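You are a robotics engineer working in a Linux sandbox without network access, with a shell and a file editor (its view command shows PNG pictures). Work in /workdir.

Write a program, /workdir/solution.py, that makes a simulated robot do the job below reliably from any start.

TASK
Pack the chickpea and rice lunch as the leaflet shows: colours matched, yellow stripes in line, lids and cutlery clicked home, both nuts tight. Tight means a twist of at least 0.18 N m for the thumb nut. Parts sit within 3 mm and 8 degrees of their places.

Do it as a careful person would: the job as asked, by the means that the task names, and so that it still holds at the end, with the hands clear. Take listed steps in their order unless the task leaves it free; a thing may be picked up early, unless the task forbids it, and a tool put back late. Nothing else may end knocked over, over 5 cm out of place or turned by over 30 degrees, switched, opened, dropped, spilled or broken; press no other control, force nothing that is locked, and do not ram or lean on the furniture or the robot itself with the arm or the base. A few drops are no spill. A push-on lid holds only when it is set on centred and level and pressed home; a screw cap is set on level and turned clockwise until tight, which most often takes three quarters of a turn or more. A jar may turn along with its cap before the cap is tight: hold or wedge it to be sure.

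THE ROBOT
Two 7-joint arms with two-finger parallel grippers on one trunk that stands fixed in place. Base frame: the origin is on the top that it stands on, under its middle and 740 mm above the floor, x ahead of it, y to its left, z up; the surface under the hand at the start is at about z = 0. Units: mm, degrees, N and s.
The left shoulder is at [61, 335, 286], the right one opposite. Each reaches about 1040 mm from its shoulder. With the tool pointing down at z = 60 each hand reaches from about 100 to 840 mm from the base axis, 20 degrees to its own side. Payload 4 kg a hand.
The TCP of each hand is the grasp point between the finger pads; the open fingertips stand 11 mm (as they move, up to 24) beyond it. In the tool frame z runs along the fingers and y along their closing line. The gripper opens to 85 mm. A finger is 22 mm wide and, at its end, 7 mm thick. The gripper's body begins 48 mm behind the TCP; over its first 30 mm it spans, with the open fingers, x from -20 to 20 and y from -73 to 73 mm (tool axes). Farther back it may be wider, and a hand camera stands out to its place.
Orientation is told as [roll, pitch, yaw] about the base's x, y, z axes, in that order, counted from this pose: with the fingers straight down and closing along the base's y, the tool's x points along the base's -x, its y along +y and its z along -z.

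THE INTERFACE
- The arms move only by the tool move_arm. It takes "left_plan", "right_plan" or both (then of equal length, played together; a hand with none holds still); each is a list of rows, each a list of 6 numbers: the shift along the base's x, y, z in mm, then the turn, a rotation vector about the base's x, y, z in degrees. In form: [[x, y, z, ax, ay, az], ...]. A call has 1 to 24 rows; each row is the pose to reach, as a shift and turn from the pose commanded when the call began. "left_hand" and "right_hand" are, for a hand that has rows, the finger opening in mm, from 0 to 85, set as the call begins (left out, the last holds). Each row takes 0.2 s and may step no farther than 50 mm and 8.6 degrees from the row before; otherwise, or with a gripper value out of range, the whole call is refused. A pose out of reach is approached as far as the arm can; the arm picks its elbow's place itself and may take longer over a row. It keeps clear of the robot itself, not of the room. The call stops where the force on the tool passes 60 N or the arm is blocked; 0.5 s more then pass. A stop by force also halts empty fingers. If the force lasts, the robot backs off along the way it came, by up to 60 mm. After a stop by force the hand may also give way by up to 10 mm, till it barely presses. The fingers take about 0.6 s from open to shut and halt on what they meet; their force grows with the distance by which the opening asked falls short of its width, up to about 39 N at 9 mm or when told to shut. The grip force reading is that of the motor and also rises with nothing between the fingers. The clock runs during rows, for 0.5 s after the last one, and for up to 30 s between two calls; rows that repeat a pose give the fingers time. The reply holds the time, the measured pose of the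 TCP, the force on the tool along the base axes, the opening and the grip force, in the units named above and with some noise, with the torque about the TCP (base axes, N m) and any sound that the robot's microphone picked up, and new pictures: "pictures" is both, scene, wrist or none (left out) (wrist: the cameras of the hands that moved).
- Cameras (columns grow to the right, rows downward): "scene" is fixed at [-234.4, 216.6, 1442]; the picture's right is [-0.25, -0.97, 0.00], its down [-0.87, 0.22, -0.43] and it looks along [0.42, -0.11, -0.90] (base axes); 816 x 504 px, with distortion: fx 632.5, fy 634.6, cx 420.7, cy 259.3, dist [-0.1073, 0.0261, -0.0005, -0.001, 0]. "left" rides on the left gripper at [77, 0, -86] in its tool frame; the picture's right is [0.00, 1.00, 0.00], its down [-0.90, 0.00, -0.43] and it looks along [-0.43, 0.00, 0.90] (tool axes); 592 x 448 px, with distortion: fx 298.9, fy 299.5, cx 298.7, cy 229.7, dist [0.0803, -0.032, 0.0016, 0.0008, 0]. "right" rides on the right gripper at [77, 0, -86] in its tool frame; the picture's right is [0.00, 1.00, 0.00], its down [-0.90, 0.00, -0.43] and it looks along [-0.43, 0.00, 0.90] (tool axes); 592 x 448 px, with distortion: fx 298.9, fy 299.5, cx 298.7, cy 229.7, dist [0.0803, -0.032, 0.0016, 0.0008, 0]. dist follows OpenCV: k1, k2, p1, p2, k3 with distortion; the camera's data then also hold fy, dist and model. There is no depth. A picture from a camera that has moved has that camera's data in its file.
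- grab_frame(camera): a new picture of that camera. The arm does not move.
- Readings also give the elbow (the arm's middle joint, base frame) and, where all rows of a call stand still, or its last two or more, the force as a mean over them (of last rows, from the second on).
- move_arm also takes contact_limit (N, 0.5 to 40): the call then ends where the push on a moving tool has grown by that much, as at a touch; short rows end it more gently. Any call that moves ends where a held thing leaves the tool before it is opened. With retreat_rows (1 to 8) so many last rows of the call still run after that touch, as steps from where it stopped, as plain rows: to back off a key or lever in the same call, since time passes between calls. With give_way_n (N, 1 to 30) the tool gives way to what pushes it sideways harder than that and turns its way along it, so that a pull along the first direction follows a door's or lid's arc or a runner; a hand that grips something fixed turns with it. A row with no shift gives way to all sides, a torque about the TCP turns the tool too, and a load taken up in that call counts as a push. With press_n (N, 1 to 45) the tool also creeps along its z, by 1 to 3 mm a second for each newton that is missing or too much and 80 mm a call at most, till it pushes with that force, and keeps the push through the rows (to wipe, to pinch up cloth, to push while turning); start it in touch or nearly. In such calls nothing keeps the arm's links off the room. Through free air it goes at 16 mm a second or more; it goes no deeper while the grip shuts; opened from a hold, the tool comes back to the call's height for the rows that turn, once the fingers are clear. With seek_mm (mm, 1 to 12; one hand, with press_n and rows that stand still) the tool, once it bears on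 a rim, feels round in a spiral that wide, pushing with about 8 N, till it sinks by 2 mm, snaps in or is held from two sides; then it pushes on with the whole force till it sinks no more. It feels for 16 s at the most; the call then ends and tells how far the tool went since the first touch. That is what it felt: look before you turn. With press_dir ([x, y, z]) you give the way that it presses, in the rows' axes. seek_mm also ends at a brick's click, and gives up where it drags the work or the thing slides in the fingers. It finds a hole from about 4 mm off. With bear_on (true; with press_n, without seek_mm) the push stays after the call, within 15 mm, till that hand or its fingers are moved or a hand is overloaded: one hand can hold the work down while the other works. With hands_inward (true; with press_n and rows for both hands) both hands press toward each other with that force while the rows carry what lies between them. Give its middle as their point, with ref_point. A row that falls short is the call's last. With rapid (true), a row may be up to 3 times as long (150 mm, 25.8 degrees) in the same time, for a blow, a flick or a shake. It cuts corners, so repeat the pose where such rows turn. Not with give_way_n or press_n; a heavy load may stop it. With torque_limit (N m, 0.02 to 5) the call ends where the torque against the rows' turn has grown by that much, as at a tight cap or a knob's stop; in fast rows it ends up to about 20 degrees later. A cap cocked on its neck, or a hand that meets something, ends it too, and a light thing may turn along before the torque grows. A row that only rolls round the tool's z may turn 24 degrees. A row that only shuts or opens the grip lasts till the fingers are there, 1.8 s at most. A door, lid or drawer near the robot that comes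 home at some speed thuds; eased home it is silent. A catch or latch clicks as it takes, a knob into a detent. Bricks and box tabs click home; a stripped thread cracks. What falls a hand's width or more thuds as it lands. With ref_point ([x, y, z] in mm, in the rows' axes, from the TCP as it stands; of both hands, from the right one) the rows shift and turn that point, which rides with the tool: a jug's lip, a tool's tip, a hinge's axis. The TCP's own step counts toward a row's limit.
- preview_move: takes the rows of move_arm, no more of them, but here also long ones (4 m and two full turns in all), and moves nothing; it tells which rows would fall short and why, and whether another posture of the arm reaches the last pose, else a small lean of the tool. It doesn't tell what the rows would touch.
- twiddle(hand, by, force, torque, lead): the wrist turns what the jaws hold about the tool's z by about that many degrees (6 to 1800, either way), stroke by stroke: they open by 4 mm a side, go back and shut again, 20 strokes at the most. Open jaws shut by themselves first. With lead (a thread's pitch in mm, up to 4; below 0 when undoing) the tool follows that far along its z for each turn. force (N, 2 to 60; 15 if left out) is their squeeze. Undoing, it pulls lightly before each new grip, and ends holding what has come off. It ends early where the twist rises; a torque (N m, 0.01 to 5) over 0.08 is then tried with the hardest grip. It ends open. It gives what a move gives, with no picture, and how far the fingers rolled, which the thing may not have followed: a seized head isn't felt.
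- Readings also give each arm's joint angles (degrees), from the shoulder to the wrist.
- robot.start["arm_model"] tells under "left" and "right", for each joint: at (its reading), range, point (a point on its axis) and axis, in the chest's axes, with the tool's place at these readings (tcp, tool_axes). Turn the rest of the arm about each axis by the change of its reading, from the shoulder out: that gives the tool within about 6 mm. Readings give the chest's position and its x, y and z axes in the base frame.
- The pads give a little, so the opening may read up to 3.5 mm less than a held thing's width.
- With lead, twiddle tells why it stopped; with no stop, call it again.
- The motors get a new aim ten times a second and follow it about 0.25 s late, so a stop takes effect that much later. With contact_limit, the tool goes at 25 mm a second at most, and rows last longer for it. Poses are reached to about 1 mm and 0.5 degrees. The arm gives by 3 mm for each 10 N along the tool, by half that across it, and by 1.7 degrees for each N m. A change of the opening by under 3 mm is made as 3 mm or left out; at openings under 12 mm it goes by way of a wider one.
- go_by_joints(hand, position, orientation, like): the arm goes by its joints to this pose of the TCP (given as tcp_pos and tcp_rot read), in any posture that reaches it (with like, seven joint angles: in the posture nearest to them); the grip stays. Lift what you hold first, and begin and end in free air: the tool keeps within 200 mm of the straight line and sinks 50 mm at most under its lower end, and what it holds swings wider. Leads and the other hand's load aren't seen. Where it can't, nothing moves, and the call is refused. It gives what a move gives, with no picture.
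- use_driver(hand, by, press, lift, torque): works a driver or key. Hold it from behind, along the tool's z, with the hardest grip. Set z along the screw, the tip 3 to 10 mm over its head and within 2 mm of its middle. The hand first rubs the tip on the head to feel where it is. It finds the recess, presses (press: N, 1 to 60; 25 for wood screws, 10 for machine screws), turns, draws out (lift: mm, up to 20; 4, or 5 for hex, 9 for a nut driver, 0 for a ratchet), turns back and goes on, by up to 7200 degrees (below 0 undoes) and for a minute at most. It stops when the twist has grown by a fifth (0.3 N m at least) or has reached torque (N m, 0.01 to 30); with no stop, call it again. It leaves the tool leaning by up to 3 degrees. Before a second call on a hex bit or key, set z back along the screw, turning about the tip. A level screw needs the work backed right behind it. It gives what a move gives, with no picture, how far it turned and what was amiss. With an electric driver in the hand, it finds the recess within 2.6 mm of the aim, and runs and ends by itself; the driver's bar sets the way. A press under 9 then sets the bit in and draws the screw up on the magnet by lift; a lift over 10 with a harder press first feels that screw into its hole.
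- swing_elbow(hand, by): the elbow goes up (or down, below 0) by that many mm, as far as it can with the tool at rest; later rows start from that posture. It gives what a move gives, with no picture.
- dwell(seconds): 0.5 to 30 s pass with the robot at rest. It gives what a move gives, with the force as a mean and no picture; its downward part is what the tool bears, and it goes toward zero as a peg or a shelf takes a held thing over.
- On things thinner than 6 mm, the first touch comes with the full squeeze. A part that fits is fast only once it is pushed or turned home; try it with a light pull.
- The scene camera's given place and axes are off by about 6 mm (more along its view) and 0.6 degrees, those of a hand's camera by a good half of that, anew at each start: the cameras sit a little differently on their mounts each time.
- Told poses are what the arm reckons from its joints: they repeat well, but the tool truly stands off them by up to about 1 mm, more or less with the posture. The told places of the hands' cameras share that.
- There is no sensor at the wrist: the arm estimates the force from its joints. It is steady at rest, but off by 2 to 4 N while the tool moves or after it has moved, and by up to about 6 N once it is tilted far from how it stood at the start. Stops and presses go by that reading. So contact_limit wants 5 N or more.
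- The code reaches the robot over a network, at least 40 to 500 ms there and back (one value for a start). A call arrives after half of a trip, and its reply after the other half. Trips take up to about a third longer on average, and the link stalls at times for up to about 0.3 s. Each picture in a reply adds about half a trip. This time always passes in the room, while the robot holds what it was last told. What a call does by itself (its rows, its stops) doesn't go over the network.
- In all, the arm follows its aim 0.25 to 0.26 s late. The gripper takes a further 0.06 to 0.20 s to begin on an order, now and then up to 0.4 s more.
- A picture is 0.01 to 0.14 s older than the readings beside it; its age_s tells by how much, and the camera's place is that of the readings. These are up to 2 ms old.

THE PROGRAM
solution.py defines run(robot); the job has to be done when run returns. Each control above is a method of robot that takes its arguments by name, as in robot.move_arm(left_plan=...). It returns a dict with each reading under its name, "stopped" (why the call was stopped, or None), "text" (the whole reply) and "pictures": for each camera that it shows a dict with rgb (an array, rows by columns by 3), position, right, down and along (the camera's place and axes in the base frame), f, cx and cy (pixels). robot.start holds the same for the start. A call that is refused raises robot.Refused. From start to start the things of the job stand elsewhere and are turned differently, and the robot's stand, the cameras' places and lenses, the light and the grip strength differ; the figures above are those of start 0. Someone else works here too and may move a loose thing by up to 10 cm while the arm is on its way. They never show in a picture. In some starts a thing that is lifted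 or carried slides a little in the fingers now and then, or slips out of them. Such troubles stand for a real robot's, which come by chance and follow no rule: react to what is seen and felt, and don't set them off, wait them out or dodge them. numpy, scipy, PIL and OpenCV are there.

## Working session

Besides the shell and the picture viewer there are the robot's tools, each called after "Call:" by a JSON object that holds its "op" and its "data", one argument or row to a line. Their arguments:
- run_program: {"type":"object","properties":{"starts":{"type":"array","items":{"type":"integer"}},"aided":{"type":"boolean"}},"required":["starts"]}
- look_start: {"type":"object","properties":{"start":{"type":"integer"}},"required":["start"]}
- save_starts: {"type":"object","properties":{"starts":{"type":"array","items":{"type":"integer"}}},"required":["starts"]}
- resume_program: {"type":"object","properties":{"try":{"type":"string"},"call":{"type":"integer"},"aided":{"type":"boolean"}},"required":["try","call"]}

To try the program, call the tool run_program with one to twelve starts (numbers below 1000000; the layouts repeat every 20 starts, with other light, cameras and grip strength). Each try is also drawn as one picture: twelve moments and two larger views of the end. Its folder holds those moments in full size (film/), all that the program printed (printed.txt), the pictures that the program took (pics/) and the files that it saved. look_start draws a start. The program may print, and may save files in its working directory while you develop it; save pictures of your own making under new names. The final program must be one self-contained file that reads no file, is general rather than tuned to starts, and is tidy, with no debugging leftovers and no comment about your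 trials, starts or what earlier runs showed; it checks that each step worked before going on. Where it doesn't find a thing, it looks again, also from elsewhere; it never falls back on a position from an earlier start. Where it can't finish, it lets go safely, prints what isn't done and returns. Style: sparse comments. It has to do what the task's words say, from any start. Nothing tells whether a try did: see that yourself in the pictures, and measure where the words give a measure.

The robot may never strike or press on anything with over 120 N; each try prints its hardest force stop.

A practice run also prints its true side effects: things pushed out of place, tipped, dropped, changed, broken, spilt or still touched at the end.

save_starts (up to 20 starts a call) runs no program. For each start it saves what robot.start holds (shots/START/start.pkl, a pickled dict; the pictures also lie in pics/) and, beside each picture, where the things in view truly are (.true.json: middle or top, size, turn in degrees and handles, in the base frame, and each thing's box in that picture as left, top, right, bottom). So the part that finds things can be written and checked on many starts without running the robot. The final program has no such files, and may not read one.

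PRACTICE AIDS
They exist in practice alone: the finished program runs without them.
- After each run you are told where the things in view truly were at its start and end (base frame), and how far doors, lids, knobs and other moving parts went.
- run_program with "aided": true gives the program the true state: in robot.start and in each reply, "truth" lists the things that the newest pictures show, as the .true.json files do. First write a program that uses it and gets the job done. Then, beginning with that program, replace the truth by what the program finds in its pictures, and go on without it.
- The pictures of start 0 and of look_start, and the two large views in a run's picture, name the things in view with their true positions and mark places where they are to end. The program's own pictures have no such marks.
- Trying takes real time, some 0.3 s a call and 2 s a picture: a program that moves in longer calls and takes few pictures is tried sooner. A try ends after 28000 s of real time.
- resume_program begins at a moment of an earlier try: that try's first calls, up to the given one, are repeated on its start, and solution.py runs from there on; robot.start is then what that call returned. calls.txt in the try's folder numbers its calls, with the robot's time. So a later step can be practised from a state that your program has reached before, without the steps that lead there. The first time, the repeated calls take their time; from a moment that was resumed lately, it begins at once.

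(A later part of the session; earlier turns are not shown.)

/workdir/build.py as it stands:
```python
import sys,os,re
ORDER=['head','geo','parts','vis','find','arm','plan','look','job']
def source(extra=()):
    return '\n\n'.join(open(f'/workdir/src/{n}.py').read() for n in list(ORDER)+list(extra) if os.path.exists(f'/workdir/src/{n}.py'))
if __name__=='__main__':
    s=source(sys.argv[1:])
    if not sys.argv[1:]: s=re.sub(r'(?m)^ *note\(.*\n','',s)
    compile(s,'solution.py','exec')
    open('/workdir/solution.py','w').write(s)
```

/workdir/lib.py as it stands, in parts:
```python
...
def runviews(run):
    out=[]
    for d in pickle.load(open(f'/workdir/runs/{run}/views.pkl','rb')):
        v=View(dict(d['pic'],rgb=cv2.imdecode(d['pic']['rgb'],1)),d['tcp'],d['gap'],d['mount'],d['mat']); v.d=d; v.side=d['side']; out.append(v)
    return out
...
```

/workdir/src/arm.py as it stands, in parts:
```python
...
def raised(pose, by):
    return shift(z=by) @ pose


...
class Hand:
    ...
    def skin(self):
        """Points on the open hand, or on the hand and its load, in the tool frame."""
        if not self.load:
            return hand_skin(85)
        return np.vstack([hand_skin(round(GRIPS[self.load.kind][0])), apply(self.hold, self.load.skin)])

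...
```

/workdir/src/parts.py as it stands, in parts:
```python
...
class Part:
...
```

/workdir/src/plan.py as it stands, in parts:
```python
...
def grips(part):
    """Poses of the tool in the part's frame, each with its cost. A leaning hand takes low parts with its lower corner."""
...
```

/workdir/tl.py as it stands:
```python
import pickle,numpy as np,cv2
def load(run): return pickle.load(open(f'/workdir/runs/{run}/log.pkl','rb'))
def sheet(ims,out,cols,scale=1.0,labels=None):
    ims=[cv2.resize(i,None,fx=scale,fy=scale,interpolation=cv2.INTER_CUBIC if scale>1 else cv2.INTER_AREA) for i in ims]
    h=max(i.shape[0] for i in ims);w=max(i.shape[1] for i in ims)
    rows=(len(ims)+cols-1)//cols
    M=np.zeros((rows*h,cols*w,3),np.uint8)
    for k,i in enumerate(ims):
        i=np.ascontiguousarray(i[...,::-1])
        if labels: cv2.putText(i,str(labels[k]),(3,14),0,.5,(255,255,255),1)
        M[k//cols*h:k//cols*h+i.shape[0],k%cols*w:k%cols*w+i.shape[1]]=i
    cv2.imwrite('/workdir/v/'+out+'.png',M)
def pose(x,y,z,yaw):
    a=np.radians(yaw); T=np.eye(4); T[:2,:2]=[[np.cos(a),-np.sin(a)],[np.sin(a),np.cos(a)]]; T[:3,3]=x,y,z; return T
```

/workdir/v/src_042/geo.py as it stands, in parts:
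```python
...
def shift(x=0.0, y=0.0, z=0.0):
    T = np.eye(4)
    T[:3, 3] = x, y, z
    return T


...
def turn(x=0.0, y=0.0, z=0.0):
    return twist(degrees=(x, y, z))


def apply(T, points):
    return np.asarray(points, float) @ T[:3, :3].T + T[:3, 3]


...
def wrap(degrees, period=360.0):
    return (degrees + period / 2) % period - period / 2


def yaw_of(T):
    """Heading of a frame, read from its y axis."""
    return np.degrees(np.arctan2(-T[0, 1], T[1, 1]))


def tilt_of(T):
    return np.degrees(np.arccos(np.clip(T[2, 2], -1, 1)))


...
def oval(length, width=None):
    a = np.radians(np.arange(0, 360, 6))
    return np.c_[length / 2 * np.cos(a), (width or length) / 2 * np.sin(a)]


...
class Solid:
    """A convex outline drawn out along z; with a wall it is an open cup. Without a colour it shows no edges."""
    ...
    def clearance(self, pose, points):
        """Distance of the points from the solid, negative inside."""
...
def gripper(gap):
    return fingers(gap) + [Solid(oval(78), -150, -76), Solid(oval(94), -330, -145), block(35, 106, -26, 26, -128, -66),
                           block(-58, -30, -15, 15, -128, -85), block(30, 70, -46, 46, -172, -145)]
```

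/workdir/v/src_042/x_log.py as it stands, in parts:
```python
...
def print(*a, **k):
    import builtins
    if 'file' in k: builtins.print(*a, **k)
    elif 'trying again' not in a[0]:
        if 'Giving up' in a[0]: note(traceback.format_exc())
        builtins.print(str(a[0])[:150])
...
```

```bash
cd /workdir && export OMP_NUM_THREADS=1 OPENBLAS_NUM_THREADS=1 && sed -n '/left the tool/,$p' runs/044_start143/log.txt | cut -c1-150 | grep -v "view\|^measure\|^before\|^held" | head -20; cat > t60.py <<'E'
from lib import *
tub=shift(126.6,429.8,0.3)@turn(z=42.5)
def G(y,z,yaw,pitch):
    best=None
    for c,g in grips(Part('tub','red')):
        if abs(g[1,3]-y)<.3 and abs(g[2,3]-z)<.3 and abs(wrap(yaw_of(g)-yaw))<1 and abs(180-tilt_of(g)-pitch)<1: return g
rows=[('R short12',-13.4,42.9,-90,40),('R short13',-13.4,42.9,90,40),('R short9',-31.4,45,90,30),('R short13',-31.4,45,-90,30),('R ?',-3.4,42.9,90,40),('R ?',-34.4,42.9,90,40),('L ok',-23.4,42.9,90,40)]
S=Solid(oval(104),0,345)
def show(n,p,gap):
    at=shift(60,332)
    d=[min(S.clearance(at,apply(p,s.skin(6)))) for s in gripper(gap)]
    ax=[np.hypot(*(apply(p,(0,0,-k))[:2]-(61,335))) for k in (0,40,80,120,160,240,310)]
    print(n,np.round(p[:3,3]),'fingers %.0f'%min(d[:11]),'body',np.round(d[11:]),'axis',np.round(ax))
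for n,*a in rows: show(n,raised(tub@G(*a),60),66)
V=runviews('044_start143')
for k in (26,27,28,29,30,31,32,33,37,39,40,41,42): show(f'view{k} {V[k].side}',V[k].tool,V[k].gap)
E
python3 t60.py; grep "would fall short" runs/044_start143/replies.txt | tail -4 | cut -c1-200; grep -h "would fall short" runs/0{30,34,37,38,39,41}_*/replies.txt | sed 's/.*(row [0-9]*: //; s/;.*//' | sort | uniq -c | sort -rn | head
```

```text
  call 187 move_arm stopped in row 7 (left hand): the held thing left the tool; the commanded pose is now the measured one []
TROUBLE the red tub slipped out of the fingers
located red tub (0.00 0.00 1.00) [356.5 474.1 4.0 y90.0 t0.5]
===== red tub 2.57 left [0.0 21.0 47.8 y90.0 t0.0] 0.00 True
   relief 0.50 46 0.72
grip red tub 51.90 30.90 [-0.2, -0.1, 3.1]
hold 0.65 (0.03 -0.00 -0.09) 0.69 (0.04 0.04 -0.85) 0.14 0.74
box [473.8 160.4 6.0 y-90.2 t0.0] [-0.1 -0.3 -0.0 y0.1 t0.0] 0.64
hold 0.59 (-0.18 0.02 -0.13) 0.63 (0.10 0.04 -0.93) 0.10 0.82
box [473.5 161.1 6.0 y-90.2 t0.0] [-0.7 -0.2 0.0 y0.0 t0.0] 0.50
guide deep [1.2 -0.0 0.0 y0.0 t0.0] 0.53
  hop 0 0 [-0.0 0.2 1.4 y-0.2 t0.2] [-1.3, -0.2, -2.9]
  down [-0.2 -0.2 1.2 y0.1 t0.1] [-1.3, -0.2, -2.6]
box [473.0 159.8 6.0 y-90.2 t0.0] [0.1 -0.5 -0.0 y-0.1 t0.0] 0.67
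RESULT red tub [-0.0 0.2 -0.0 y0.2 t0.0] 0.80
cpu 34.25
R short12 [136. 420. 103.] fingers -2 body [30. 44. 37. 67. 22.] axis [113. 113. 119. 130. 144. 181. 218.]
R short13 [136. 420. 103.] fingers -2 body [30. 44. 54. 48. 73.] axis [113. 113. 119. 130. 144. 181. 218.]
R short9 [148. 407. 105.] fingers 0 body [32. 41. 61. 48. 74.] axis [113. 115. 121. 130. 141. 169. 196.]
R short13 [148. 407. 105.] fingers 0 body [32. 41. 37. 72. 19.] axis [113. 115. 121. 130. 141. 169. 196.]
R ? [129. 427. 103.] fingers -3 body [27. 38. 49. 48. 65.] axis [115. 112. 116. 125. 138. 173. 210.]
R ? [150. 404. 103.] fingers 3 body [39. 58. 67. 50. 91.] axis [113. 118. 128. 141. 158. 198. 236.]
L ok [142. 413. 103.] fingers -0 body [34. 51. 60. 48. 82.] axis [112. 115. 123. 135. 151. 189. 227.]
view26 right [166. 392. 128.] fingers 12 body [58. 83. 55. 98. 59.] axis [120. 131. 146. 163. 182. 223. 261.]
view27 right [152. 428. 109.] fingers 14 body [56. 74. 65. 90. 61.] axis [130. 135. 145. 158. 174. 211. 247.]
view28 right [137. 449. 182.] fingers 15 body [55. 68. 68. 82. 82.] axis [137. 138. 144. 154. 167. 202. 237.]
view29 right [159. 414.  96.] fingers 13 body [ 59.  81.  79.  76. 104.] axis [126. 134. 146. 162. 180. 222. 261.]
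view30 right [168. 396. 178.] fingers 13 body [ 57.  74.  85.  71. 103.] axis [123. 133. 146. 160. 175. 208. 239.]
view31 right [166. 402.  98.] fingers 14 body [ 58.  74.  84.  73. 101.] axis [125. 134. 146. 160. 175. 207. 238.]
view32 right [173. 378. 133.] fingers 17 body [ 58.  80.  49. 103.  54.] axis [120. 132. 147. 163. 180. 216. 248.]
view33 right [160. 415. 109.] fingers 13 body [56. 70. 62. 93. 55.] axis [128. 135. 145. 157. 170. 200. 230.]
view37 right [156. 421.  96.] fingers 14 body [57. 78. 77. 77. 99.] axis [129. 135. 146. 161. 178. 217. 256.]
view39 right [172. 399.  96.] fingers 16 body [ 58.  79.  89.  66. 113.] axis [128. 136. 147. 162. 180. 219. 257.]
view40 left [130. 446. 180.] fingers 13 body [55. 73. 64. 85. 82.] axis [131. 135. 143. 156. 172. 210. 249.]
view41 left [156. 406.  96.] fingers 13 body [ 62.  90.  79.  83. 110.] axis [119. 132. 148. 168. 189. 235. 277.]
view42 left [147. 413.  42.] fingers 15 body [54. 80. 69. 78. 98.] axis [116. 127. 141. 159. 179. 224. 265.]
120 preview_move {} => right hand would fall short: row 3 (row 3: the arm would meet the robot's body; short by 14.0 mm and 0.0 degrees; no clear posture reaches the last pose from here)
121 preview_move {} => right hand would fall short: row 16 (row 16: the arm would meet the robot's body; short by 14.0 mm and 0.0 degrees; no clear posture reaches the last pose from here)
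126 preview_move {} => right hand would fall short: row 3 (row 3: the arm would meet the robot's body; short by 13.0 mm and 0.0 degrees; no clear posture reaches the last pose from here; it does with 
127 preview_move {} => right hand would fall short: row 14 (row 14: the arm would meet the robot's body; short by 13.0 mm and 0.0 degrees; no clear posture reaches the last pose from here; it does wit
     14 joint 1 at its end (1 is at the shoulder)
     13 joint 6, 7 at its end (1 is at the shoulder)
     10 the arm would meet the other arm
      1 the arm would meet the robot's body
```

```bash
cd /workdir; ls; cat v/dry.txt | tail -30; diff -r src v/src_042 | head -120
```

```text
base.py
build.py
cs.py
e1.py
e2.py
e3.py
ed.py
ex1.py
hs.py
hs2.py
lg.sh
lib.py
mkresume.py
mont.py
mount0.pkl
mount0b.pkl
pics
runs
sd.sh
sfm.py
shape.py
shape2.py
shots
sm.sh
solution.py
src
start0
sv.py
synth.py
t1.py
t10.py
t11.py
t12.py
t13.py
t14.py
t15.py
t16.py
t17.py
t18.py
t19.py
t2.py
t20.py
t21.py
t22.py
t23.py
t24.py
t25.py
t26.py
t27.py
t28.py
t29.py
t3.py
t30.py
t31.py
t32.py
t33.py
t34.py
t35.py
t36.py
t37.py
t38.py
t4.py
t40.py
t41.py
t42.py
t43.py
t44.py
t45.py
t46.py
t47.py
t48.py
t49.py
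t5.py
t50.py
t51.py
t52.py
t53.py
t54.py
t55.py
t56.py
t57.py
t58.py
t59.py
t6.py
t60.py
t7.py
t8.py
t9.py
th.py
tl.py
tm.py
v
0 ok rows 1821 {'counter': (161, (260, 750, 380)), 'sheet': (115, (260, 750, 380)), 'carton': (35, (422, -635, 341))} down nut 52s
1 ok rows 1721 {'counter': (121, (295, 597, 164)), 'sheet': (115, (260, 750, 380)), 'carton': (36, (306, -716, 342))} down nut 45s
2 ok rows 1800 {'counter': (70, (186, 504, 147)), 'sheet': (77, (186, 504, 147)), 'carton': (36, (306, -716, 342))} down nut 48s
3 ok rows 1764 {'counter': (102, (255, 582, 164)), 'sheet': (115, (260, 750, 380)), 'carton': (36, (306, -716, 342))} down nut 51s
4 ok rows 1659 {'counter': (102, (266, 632, 164)), 'sheet': (115, (260, 750, 380)), 'carton': (36, (306, -716, 342))} down nut 47s
5 ok rows 1902 {'counter': (69, (221, 599, 167)), 'sheet': (110, (221, 599, 167)), 'carton': (36, (306, -716, 342))} down nut 47s
6 ok rows 1846 {'counter': (40, (221, 692, 114)), 'sheet': (72, (221, 692, 114)), 'carton': (36, (306, -716, 342))} down nut 63s
7 ok rows 1798 {'counter': (103, (259, 596, 164)), 'sheet': (115, (260, 750, 380)), 'carton': (35, (428, -633, 341))} down nut 43s
8 ok rows 1807 {'counter': (89, (256, 607, 164)), 'sheet': (115, (260, 750, 380)), 'carton': (36, (306, -716, 342))} down nut 51s
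9 ok rows 1641 {'counter': (137, (305, 604, 158)), 'sheet': (115, (260, 750, 380)), 'carton': (36, (306, -716, 342))} down nut 71s
10 ok rows 1805 {'counter': (36, (192, 644, 164)), 'sheet': (71, (192, 644, 164)), 'carton': (35, (398, -639, 341))} down nut 76s
11 ok rows 1824 {'counter': (55, (214, 571, 112)), 'sheet': (114, (214, 571, 112)), 'carton': (36, (306, -716, 342))}  57s
12 ok rows 1753 {'counter': (26, (190, 639, 164)), 'sheet': (66, (190, 639, 164)), 'carton': (36, (306, -716, 342))} down nut 54s
13 ok rows 1698 {'counter': (102, (309, 619, 110)), 'sheet': (115, (260, 750, 380)), 'carton': (36, (306, -716, 342))}  56s
14 ok rows 1785 {'counter': (81, (224, 546, 171)), 'sheet': (115, (260, 750, 380)), 'carton': (36, (306, -716, 342))} down nut 48s
15 ok rows 1879 {'counter': (161, (260, 750, 380)), 'sheet': (115, (260, 750, 380)), 'carton': (36, (306, -716, 342))}  65s
16 ok rows 1894 {'counter': (92, (187, 426, 47)), 'sheet': (115, (260, 750, 380)), 'carton': (36, (306, -716, 342))} down red tub; down nut 70s
17 ok rows 1724 {'counter': (90, (269, 633, 114)), 'sheet': (115, (260, 750, 380)), 'carton': (35, (502, -632, 341))} down nut 53s
diff -r src/arm.py v/src_042/arm.py
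6d5
< SHOULDERS = [(Solid(oval(104), 0, 345), shift(60, y)) for y in (332, -332)]
66,71d64
<     def skin(self):
<         """Points on the open hand, or on the hand and its load, in the tool frame."""
<         if not self.load:
<             return hand_skin(85)
<         return np.vstack([hand_skin(round(GRIPS[self.load.kind][0])), apply(self.hold, self.load.skin)])
< 
79c72
<         """The pose with these figures, drawn into reach and forward off the shoulders."""
---
>         """The pose with these figures, drawn into reach."""
89,90d81
<         while pose[0, 3] < 390 and min(s.clearance(at, apply(pose, self.skin())).min() for s, at in SHOULDERS) < 12:
<             pose[0, 3] += 4
140d130
<             polar[0] -= max(0, self.from_polar(polar)[0, 3] - max(541, self.aim[0, 3], goal[0, 3]))
diff -r src/plan.py v/src_042/plan.py
92,93c92,94
<         # No camera has looked into the room beside the shoulders.
<         self.fixtures = SHOULDERS + [(block(-400, 105, -300, 300, 0, 600), shift(y=y)) for y in (945, -945)]
---
>         # The robot's shoulders, and the room beside them, into which no camera has looked.
>         self.fixtures = [(solid, shift(y=side * y)) for side in (1, -1) for solid, y in
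>                          ((Solid(oval(104), 0, 345, at=shift(60)), 332), (block(-400, 105, -300, 300, 0, 600), 945))]
152c153,155
<         points = apply(pose, hand.skin()[::3])
---
>         points = apply(pose, hand_skin(round(GRIPS[hand.load.kind][0] if hand.load else 85))[::3])
>         if hand.load:
>             points = np.vstack([points, apply(pose @ hand.hold, hand.load.skin[::3])])
Only in src: x_moved.py
```

```bash
cd /workdir; cp v/sol_042.py v/safe_final.py; wc -l src/*.py; cat src/head.py src/geo.py src/parts.py
```

```text
   260 src/arm.py
   193 src/find.py
   214 src/geo.py
    11 src/head.py
   501 src/job.py
   213 src/look.py
   106 src/parts.py
   162 src/plan.py
   252 src/vis.py
    18 src/x_drop.py
    14 src/x_fault.py
    35 src/x_lean.py
    56 src/x_log.py
    59 src/x_mech.py
    19 src/x_moved.py
    22 src/x_nut.py
    26 src/x_reach.py
    16 src/x_resume.py
    63 src/x_scramble.py
    13 src/x_survey.py
    69 src/x_tip.py
  2322 total
"""Packs the chickpea and rice lunch box in the order of its leaflet."""
import copy
from collections import namedtuple
from contextlib import contextmanager, suppress
from functools import lru_cache
from itertools import chain, product

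import cv2
import numpy as np
from numpy.linalg import inv
from scipy.spatial.transform import Rotation
# ---------------------------------------------------------------- geometry

def shift(x=0.0, y=0.0, z=0.0):
    T = np.eye(4)
    T[:3, 3] = x, y, z
    return T


def twist(move=(0, 0, 0), degrees=(0, 0, 0)):
    T = shift(*move)
    T[:3, :3] = cv2.Rodrigues(np.radians(np.asarray(degrees, float)))[0]
    return T


def turn(x=0.0, y=0.0, z=0.0):
    return twist(degrees=(x, y, z))


def apply(T, points):
    return np.asarray(points, float) @ T[:3, :3].T + T[:3, 3]


def rotvec(T):
    return Rotation.from_matrix(T[:3, :3]).as_rotvec(degrees=True)


def wrap(degrees, period=360.0):
    return (degrees + period / 2) % period - period / 2


def yaw_of(T):
    """Heading of a frame, read from its y axis."""
    return np.degrees(np.arctan2(-T[0, 1], T[1, 1]))


def tilt_of(T):
    return np.degrees(np.arccos(np.clip(T[2, 2], -1, 1)))


def distance(A, B):
    return np.linalg.norm(A[:3, 3] - B[:3, 3])


def angle(A, B):
    return np.linalg.norm(rotvec(A @ inv(B)))


def levelled(T, z=None):
    return shift(T[0, 3], T[1, 3], T[2, 3] if z is None else z) @ turn(z=yaw_of(T))


def rounded(length, width, radius):
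    corners = []
    for k, (sx, sy) in enumerate(((1, 1), (-1, 1), (-1, -1), (1, -1))):
        a = np.radians(np.linspace(90 * k, 90 * k + 90, 13))
        corners.append(np.c_[sx * (length / 2 - radius) + radius * np.cos(a),
                             sy * (width / 2 - radius) + radius * np.sin(a)])
    return np.vstack(corners)


def oval(length, width=None):
    a = np.radians(np.arange(0, 360, 6))
    return np.c_[length / 2 * np.cos(a), (width or length) / 2 * np.sin(a)]


FACETS = np.c_[np.cos(np.radians(np.arange(0, 360, 15))), np.sin(np.radians(np.arange(0, 360, 15)))]


class Solid:
    """A convex outline drawn out along z; with a wall it is an open cup. Without a colour it shows no edges."""

    def __init__(self, outline, low, high, colour=None, at=None, wall=0.0, floor=0.0, hole=False):
        self.outline = np.asarray(outline, float)
        self.low, self.high, self.colour = low, high, colour
        self.wall, self.floor, self.hole = wall, floor, hole
        self.at = np.eye(4) if at is None else at
        self.reach = (self.outline @ FACETS.T).max(0)
        self.middle = apply(self.at, np.r_[self.outline.mean(0), (low + high) / 2])
        self.radius = np.hypot(np.linalg.norm(self.outline - self.outline.mean(0), axis=1).max(), (high - low) / 2)
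        sides = np.roll(self.outline, -1, 0) - self.outline
        length = np.linalg.norm(sides, axis=1)
        ends = np.cumsum(length)
        count = int(np.clip(ends[-1] / 3, 12, 120))
        along = (np.arange(count) + 0.5) * ends[-1] / count
        k = np.searchsorted(ends, along)
        self.tangents = sides[k] / length[k, None]
        self.points = self.outline[k] + self.tangents * (along - ends[k] + length[k])[:, None]
        self.normals = np.c_[self.tangents[:, 1], -self.tangents[:, 0]]

    def clearance(self, pose, points):
        """Distance of the points from the solid, negative inside."""
        p = apply(inv(pose @ self.at), points)
        side = (p[:, :2] @ FACETS.T - self.reach).max(1)
        rise = np.maximum(p[:, 2] - self.high, self.low - p[:, 2])
        outer = np.hypot(np.maximum(side, 0), np.maximum(rise, 0)) + np.minimum(np.maximum(side, rise), 0)
        if self.wall:
            outer = np.maximum(outer, np.minimum(-side - self.wall, p[:, 2] - self.low - self.floor))
        return outer

    def hides(self, pose, points, eye, grow=0.0):
        """Which of the points the solid hides from the eye."""
        back = inv(pose @ self.at)
        p = apply(back, points)
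        d = apply(back, eye) - p
        rate = d[:, :2] @ FACETS.T
        rate[np.abs(rate) < 1e-9] = 1e-9
        room = self.reach - p[:, :2] @ FACETS.T
        dz = np.where(np.abs(d[:, 2]) < 1e-9, 1e-9, d[:, 2])
        t0, t1 = (self.low - grow - p[:, 2]) / dz, (self.high + grow - p[:, 2]) / dz
        first = np.maximum(np.minimum(t0, t1), 0.6 / np.linalg.norm(d, axis=1))
        last = np.minimum(np.maximum(t0, t1), 1)

        def span(offset):
            t = (room + offset) / rate
            return (np.maximum(first, np.where(rate < 0, t, -1).max(1)),
                    np.minimum(last, np.where(rate > 0, t, 2).min(1)))

        a, b = span(grow)
        if not self.wall:
            return b > a
        c, e = span(-self.wall - grow)
        sunk = np.minimum(p[:, 2] + a * dz, p[:, 2] + b * dz) < self.low + self.floor - 0.5
        return (b > a) & ((c > a + 1e-6) | (e < b - 1e-6) | sunk)

    def skin(self, step=8.0):
        rim = self.points[::max(1, int(step / 3))]
        levels = np.linspace(self.low, self.high, int(np.ceil((self.high - self.low) / step)) + 1)
        return apply(self.at, np.vstack([np.c_[rim, np.full(len(rim), z)] for z in levels]))

    def edges(self, eye):
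        """Edge points that face the eye, with their tangents, outward directions and kinds."""
        eye = apply(inv(self.at), eye)
        sight = eye[:2] - self.points
        lean = (sight * self.normals).sum(1) / np.hypot(np.linalg.norm(sight, axis=1), eye[2] - self.high)
        wall = self.wall * (eye[2] > self.high)
        pixel = np.linalg.norm(eye) / 300
        depth = lean * (self.high - self.low) / pixel
        found = []

        def add(keep, z, kind, inset=0.0, out=1, up=0):
            zero = np.zeros(keep.sum())
            found.append((np.c_[(self.points - inset * self.normals)[keep], zero + z],
                          np.c_[self.tangents[keep], zero], np.c_[out * self.normals[keep], zero + up], zero + kind))

        if self.hole:
            add(np.full(len(lean), eye[2] > self.high), self.high, CREASE, out=-1)
        else:
            for z, up in ((self.high, 1), (self.low, -1)):
                facing = up * (eye[2] - z) > 0
                add((lean <= 0) == facing, z, OUTLINE if facing else FOOT, up=up)
                if facing and up * self.at[2, 2] > 0.5 and not 0 < wall <= 2 * pixel:
                    add(depth > 3, z, CREASE)
            if wall > 2 * pixel:
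                add(lean < -0.05, self.high, CREASE, wall, -1)
            if wall:
                add((lean > 0) & (depth + wall / pixel > 1.5), self.high, LIP, wall, -1)
            ray = self.outline - eye[:2]
            aim = ray.mean(0)
            if self.high - self.low > 8 and np.linalg.norm(aim) > 1 and (eye[:2] @ FACETS.T > self.reach + 2).any():
                bearing = np.arctan2(aim[0] * ray[:, 1] - aim[1] * ray[:, 0], ray @ aim)
                z = np.arange(self.low + 2.5, self.high - 2, 3.0)
                for k, sign in ((bearing.argmax(), 1), (bearing.argmin(), -1)):
                    out = sign * np.array([-ray[k, 1], ray[k, 0], 0]) / np.linalg.norm(ray[k])
                    found.append((np.c_[np.tile(self.outline[k], (len(z), 1)), z], np.tile([0, 0, 1.0], (len(z), 1)),
                                  np.tile(out, (len(z), 1)), np.full(len(z), OUTLINE)))
        points, tangents, outward, kinds = (np.concatenate(f) for f in zip(*found))
        R = self.at[:3, :3]
        return apply(self.at, points), tangents @ R.T, outward @ R.T, kinds.astype(int)


OUTLINE, FOOT, CREASE, LIP = range(4)


def block(x0, x1, y0, y1, z0, z1, colour=None, radius=0.3):
    return Solid(rounded(x1 - x0, y1 - y0, radius), z0, z1, colour, shift((x0 + x1) / 2, (y0 + y1) / 2))


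def carried(solids, frame):
    """Copies of the solids in another frame."""
    frames = {id(s.at): frame @ s.at for s in solids}
    copies = [copy.copy(s) for s in solids]
    for solid in copies:
        solid.at, solid.middle = frames[id(solid.at)], apply(frame, solid.middle)
    return copies


def fingertip(gap):
    """How far the fingertips stand beyond the TCP."""
    return np.sqrt(57.5 ** 2 - (gap / 2 - 5.7) ** 2) - 33


@lru_cache(None)
def fingers(gap):
    """The solids of the hand that its camera can see, in the tool frame."""
    tip, half = fingertip(gap), gap / 2

    def side(profile, width):
        upright = np.array([[0, 0, 1, 0], [1, 0, 0, 0], [0, 1, 0, 0], [0, 0, 0, 1.0]])
        return [Solid(profile, -width / 2, width / 2, at=flip @ upright) for flip in (np.eye(4), turn(z=180))]

    return (side([(half, tip - 38), (half + 8, tip - 38), (half + 7, tip), (half, tip)], 22)
            + side([(half + 5, tip - 50), (half + 14, tip - 50), (half + 12, tip - 22), (half + 7, tip - 10),
                    (half + 5, tip - 10)], 16)
            + side([(half + 2, tip - 52), (half + 28, tip - 58), (half + 31, tip - 50), (half + 13, tip - 32),
                    (half + 2, tip - 38)], 28)
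            + side([(8, -84), (68, -92), (half + 31, tip - 52), (half + 2, tip - 42)], 28)
            + side([(7, -84), (20, -90), (half + 14, tip - 47), (half + 2, tip - 40)], 40)
            + [block(-22, 22, -40, 40, -90, -62)])


@lru_cache(None)
def gripper(gap):
    return fingers(gap) + [Solid(oval(78), -150, -76), Solid(oval(94), -330, -145), block(35, 106, -26, 26, -128, -66),
                           block(-58, -30, -15, 15, -128, -85), block(30, 70, -46, 46, -172, -145)]
# ---------------------------------------------------------------- the parts (origin: middle of the underside)

MAT = 6.0
ROD, ROD_TOP = 106.0, 128.0
DEEP, SHALLOW, FLOOR, PLATE, EAR = 62.0, 44.0, 4.0, 5.0, 8.0
FRAMES = {'white': -42.0, 'red': 42.0}
RINGS = {'orange': (45.0, 26.0), 'blue': (-45.0, 26.0), 'yellow': (45.0, -26.0), 'green': (-45.0, -26.0)}
CLIPS = {'black': 36.0, 'white': -36.0}
CUTLERY = ('fork', 'spoon')
CONTENTS = {'red tub': ('red', 'orange'), 'white tub': ('grain',), 'orange pot': ('orange', 'red'),
            'blue pot': ('blue', 'cream'), 'yellow pot': ('yellow', 'cream')}
# The ways in which a fallen part can lie, each turned so that the fingers close along y.
ON_END, ON_TOP, ON_SIDE = (lie @ turn(z=90) for lie in (turn(y=90), turn(y=180), turn(x=90)))
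LIES = {'tub': (ON_END, ON_TOP, ON_SIDE), **dict.fromkeys(('lid', 'pot', 'cap', 'nut'), (ON_END, ON_TOP))}
TURNS = {0: range(0, 360, 15), 180: (0, 180), 360: (0,)}


def shapes(kind, colour):
    body = rounded(186, 116, 7)
    ends = [shift(-ROD), shift(ROD)]

    def ears(height):
        return [Solid(oval(size), 0, height, 'teal', at, hole=size < 10) for size in (21.4, 7.7) for at in ends]

    if kind == 'rods':
        return [Solid(oval(5.4), 114, ROD_TOP - 0.3, 'steel', at) for at in ends]
    if kind == 'deep':
        return ([Solid(body, 0, DEEP, 'teal', wall=2.4, floor=FLOOR)]
                + [Solid(rounded(61, 106, 1), FLOOR, 10, c, shift(x), wall=3.4) for c, x in FRAMES.items()]
                + [Solid(rounded(25, 24.5, 6), 0, 10, 'teal', at) for at in ends]
                + [Solid(oval(5.4), 10, 114, None, at) for at in ends] + shapes('rods', 'steel'))
    if kind == 'shallow':
        return ([Solid(body, 0, SHALLOW, 'teal', wall=2.4, floor=FLOOR)] + ears(9.5)
                + [Solid(oval(45.4), FLOOR, 10, c, shift(*at), wall=2.8) for c, at in RINGS.items()])
    if kind == 'cover':
        return ([Solid(body, 0, PLATE - 0.3, 'teal')] + ears(EAR)
                + [block(-44.4, 44.4, -6, 6, 26, 35, 'teal', 2), block(-43, -33, -6, 6, 5, 26), block(33, 43, -6, 6, 5, 26)]
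                + [block(-12, 12, -58.4, -49, 5.2, 5.6, 'yellow')]
                + [block(x - 5, x + 5, y + dy - 1.3, y + dy + 1.3, PLATE, 13.5, c)
                   for c, y in CLIPS.items() for x in (-55, 8) for dy in (-9, 9)])
    if kind == 'tub':
        return [Solid(rounded(52, 98, 4), 0, 46, colour, wall=1.4, floor=38)]
    if kind == 'lid':
        return [Solid(rounded(57.3, 103.3, 1), 0, 12, colour)]
    if kind == 'pot':
        return [Solid(oval(38), 0, 30, colour, wall=1.2, floor=25)]
    if kind == 'cap':
        return [Solid(oval(42.6), 0, 12, colour)]
    if kind == 'nut':
        at = np.eye(4)
        return ([Solid(oval(size), 4.5, 15.7, colour, at, hole=size < 10) for size in (26.5, 6.7)]
                + [Solid(oval(14), 0, 4.5, 'steel')])
    if kind == 'spoon':
        return [block(-65, 23, -7, 7, 3, 10, colour, 2), block(-64, 23, -6, 6, 0, 2.5),
                Solid(oval(44.5, 31), 9.5, 11, colour, shift(43.5))]
    return [block(-65, 22, -6.7, 6.7, 1.5, 10, colour, 2),
            Solid([(20, -6), (34, -11.5), (65, -11.5), (65, 11.5), (34, 11.5), (20, 6)], 2, 5, colour)]


class Part:
    def __init__(self, kind, colour):
        self.kind, self.colour = kind, colour
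        self.name = kind if colour == 'teal' or kind in ('nut', *CUTLERY) else f'{colour} {kind}'
        self.pose = self.last = None
        self.lay(np.eye(4))

    def lay(self, lie):
        """Models the part as it lies when turned like this."""
        solids = shapes(self.kind, self.colour)
        skin = apply(lie, np.vstack([s.skin() for s in solids if not s.hole and s.high - s.low > 1]))
        self.tipped = tilt_of(lie) > 1
        foot = np.r_[(skin.min(0) + skin.max(0))[:2] / 2, skin[:, 2].min()] * self.tipped
        self.lie, self.skin = shift(*-foot) @ lie, skin - foot
        self.solids = carried(solids, self.lie)
        self.height = float(self.skin[:, 2].max()) if self.tipped else solids[0].high
        self.radius = np.linalg.norm(self.skin[:, :2], axis=1).max()
        self.period = {'tub': 180, 'lid': 180, 'pot': 0, 'cap': 0, 'nut': 0}.get(self.kind, 360) if lie[0, 2] < 0.5 else 360
        self.looks = CONTENTS.get(self.name, (self.colour,))
        if self.tipped:
            self.looks = tuple({self.colour, *self.looks} - {'grain'})
        return self

    def flip(self):
        """Takes the part to lie with its top on the other side."""
        if abs(self.lie[2, 2]) < 0.5:
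            self.pose = self.pose @ turn(z=180)
        else:
            self.lay(np.eye(4) if self.tipped else ON_TOP).pose = self.pose @ turn(z=90)

    def lose(self, pose):
        self.pose, self.last = None, pose


class Assembly:
    """Parts that stand together, in the frame of the first."""

    def __init__(self, parts):
        self.colour, self.looks, self.height = parts[0].colour, parts[0].looks, parts[0].height
        self.solids = [s for part in parts for s in carried(part.solids, inv(parts[0].pose) @ part.pose)]


def kit():
    return ([Part(kind, 'teal') for kind in ('deep', 'shallow', 'cover')]
            + [Part(kind, colour) for kind in ('lid', 'tub') for colour in FRAMES]
            + [Part(kind, colour) for kind in ('cap', 'pot') for colour in RINGS]
            + [Part('spoon', 'white'), Part('fork', 'black'), Part('nut', 'black'), Part('nut', 'black')])
```

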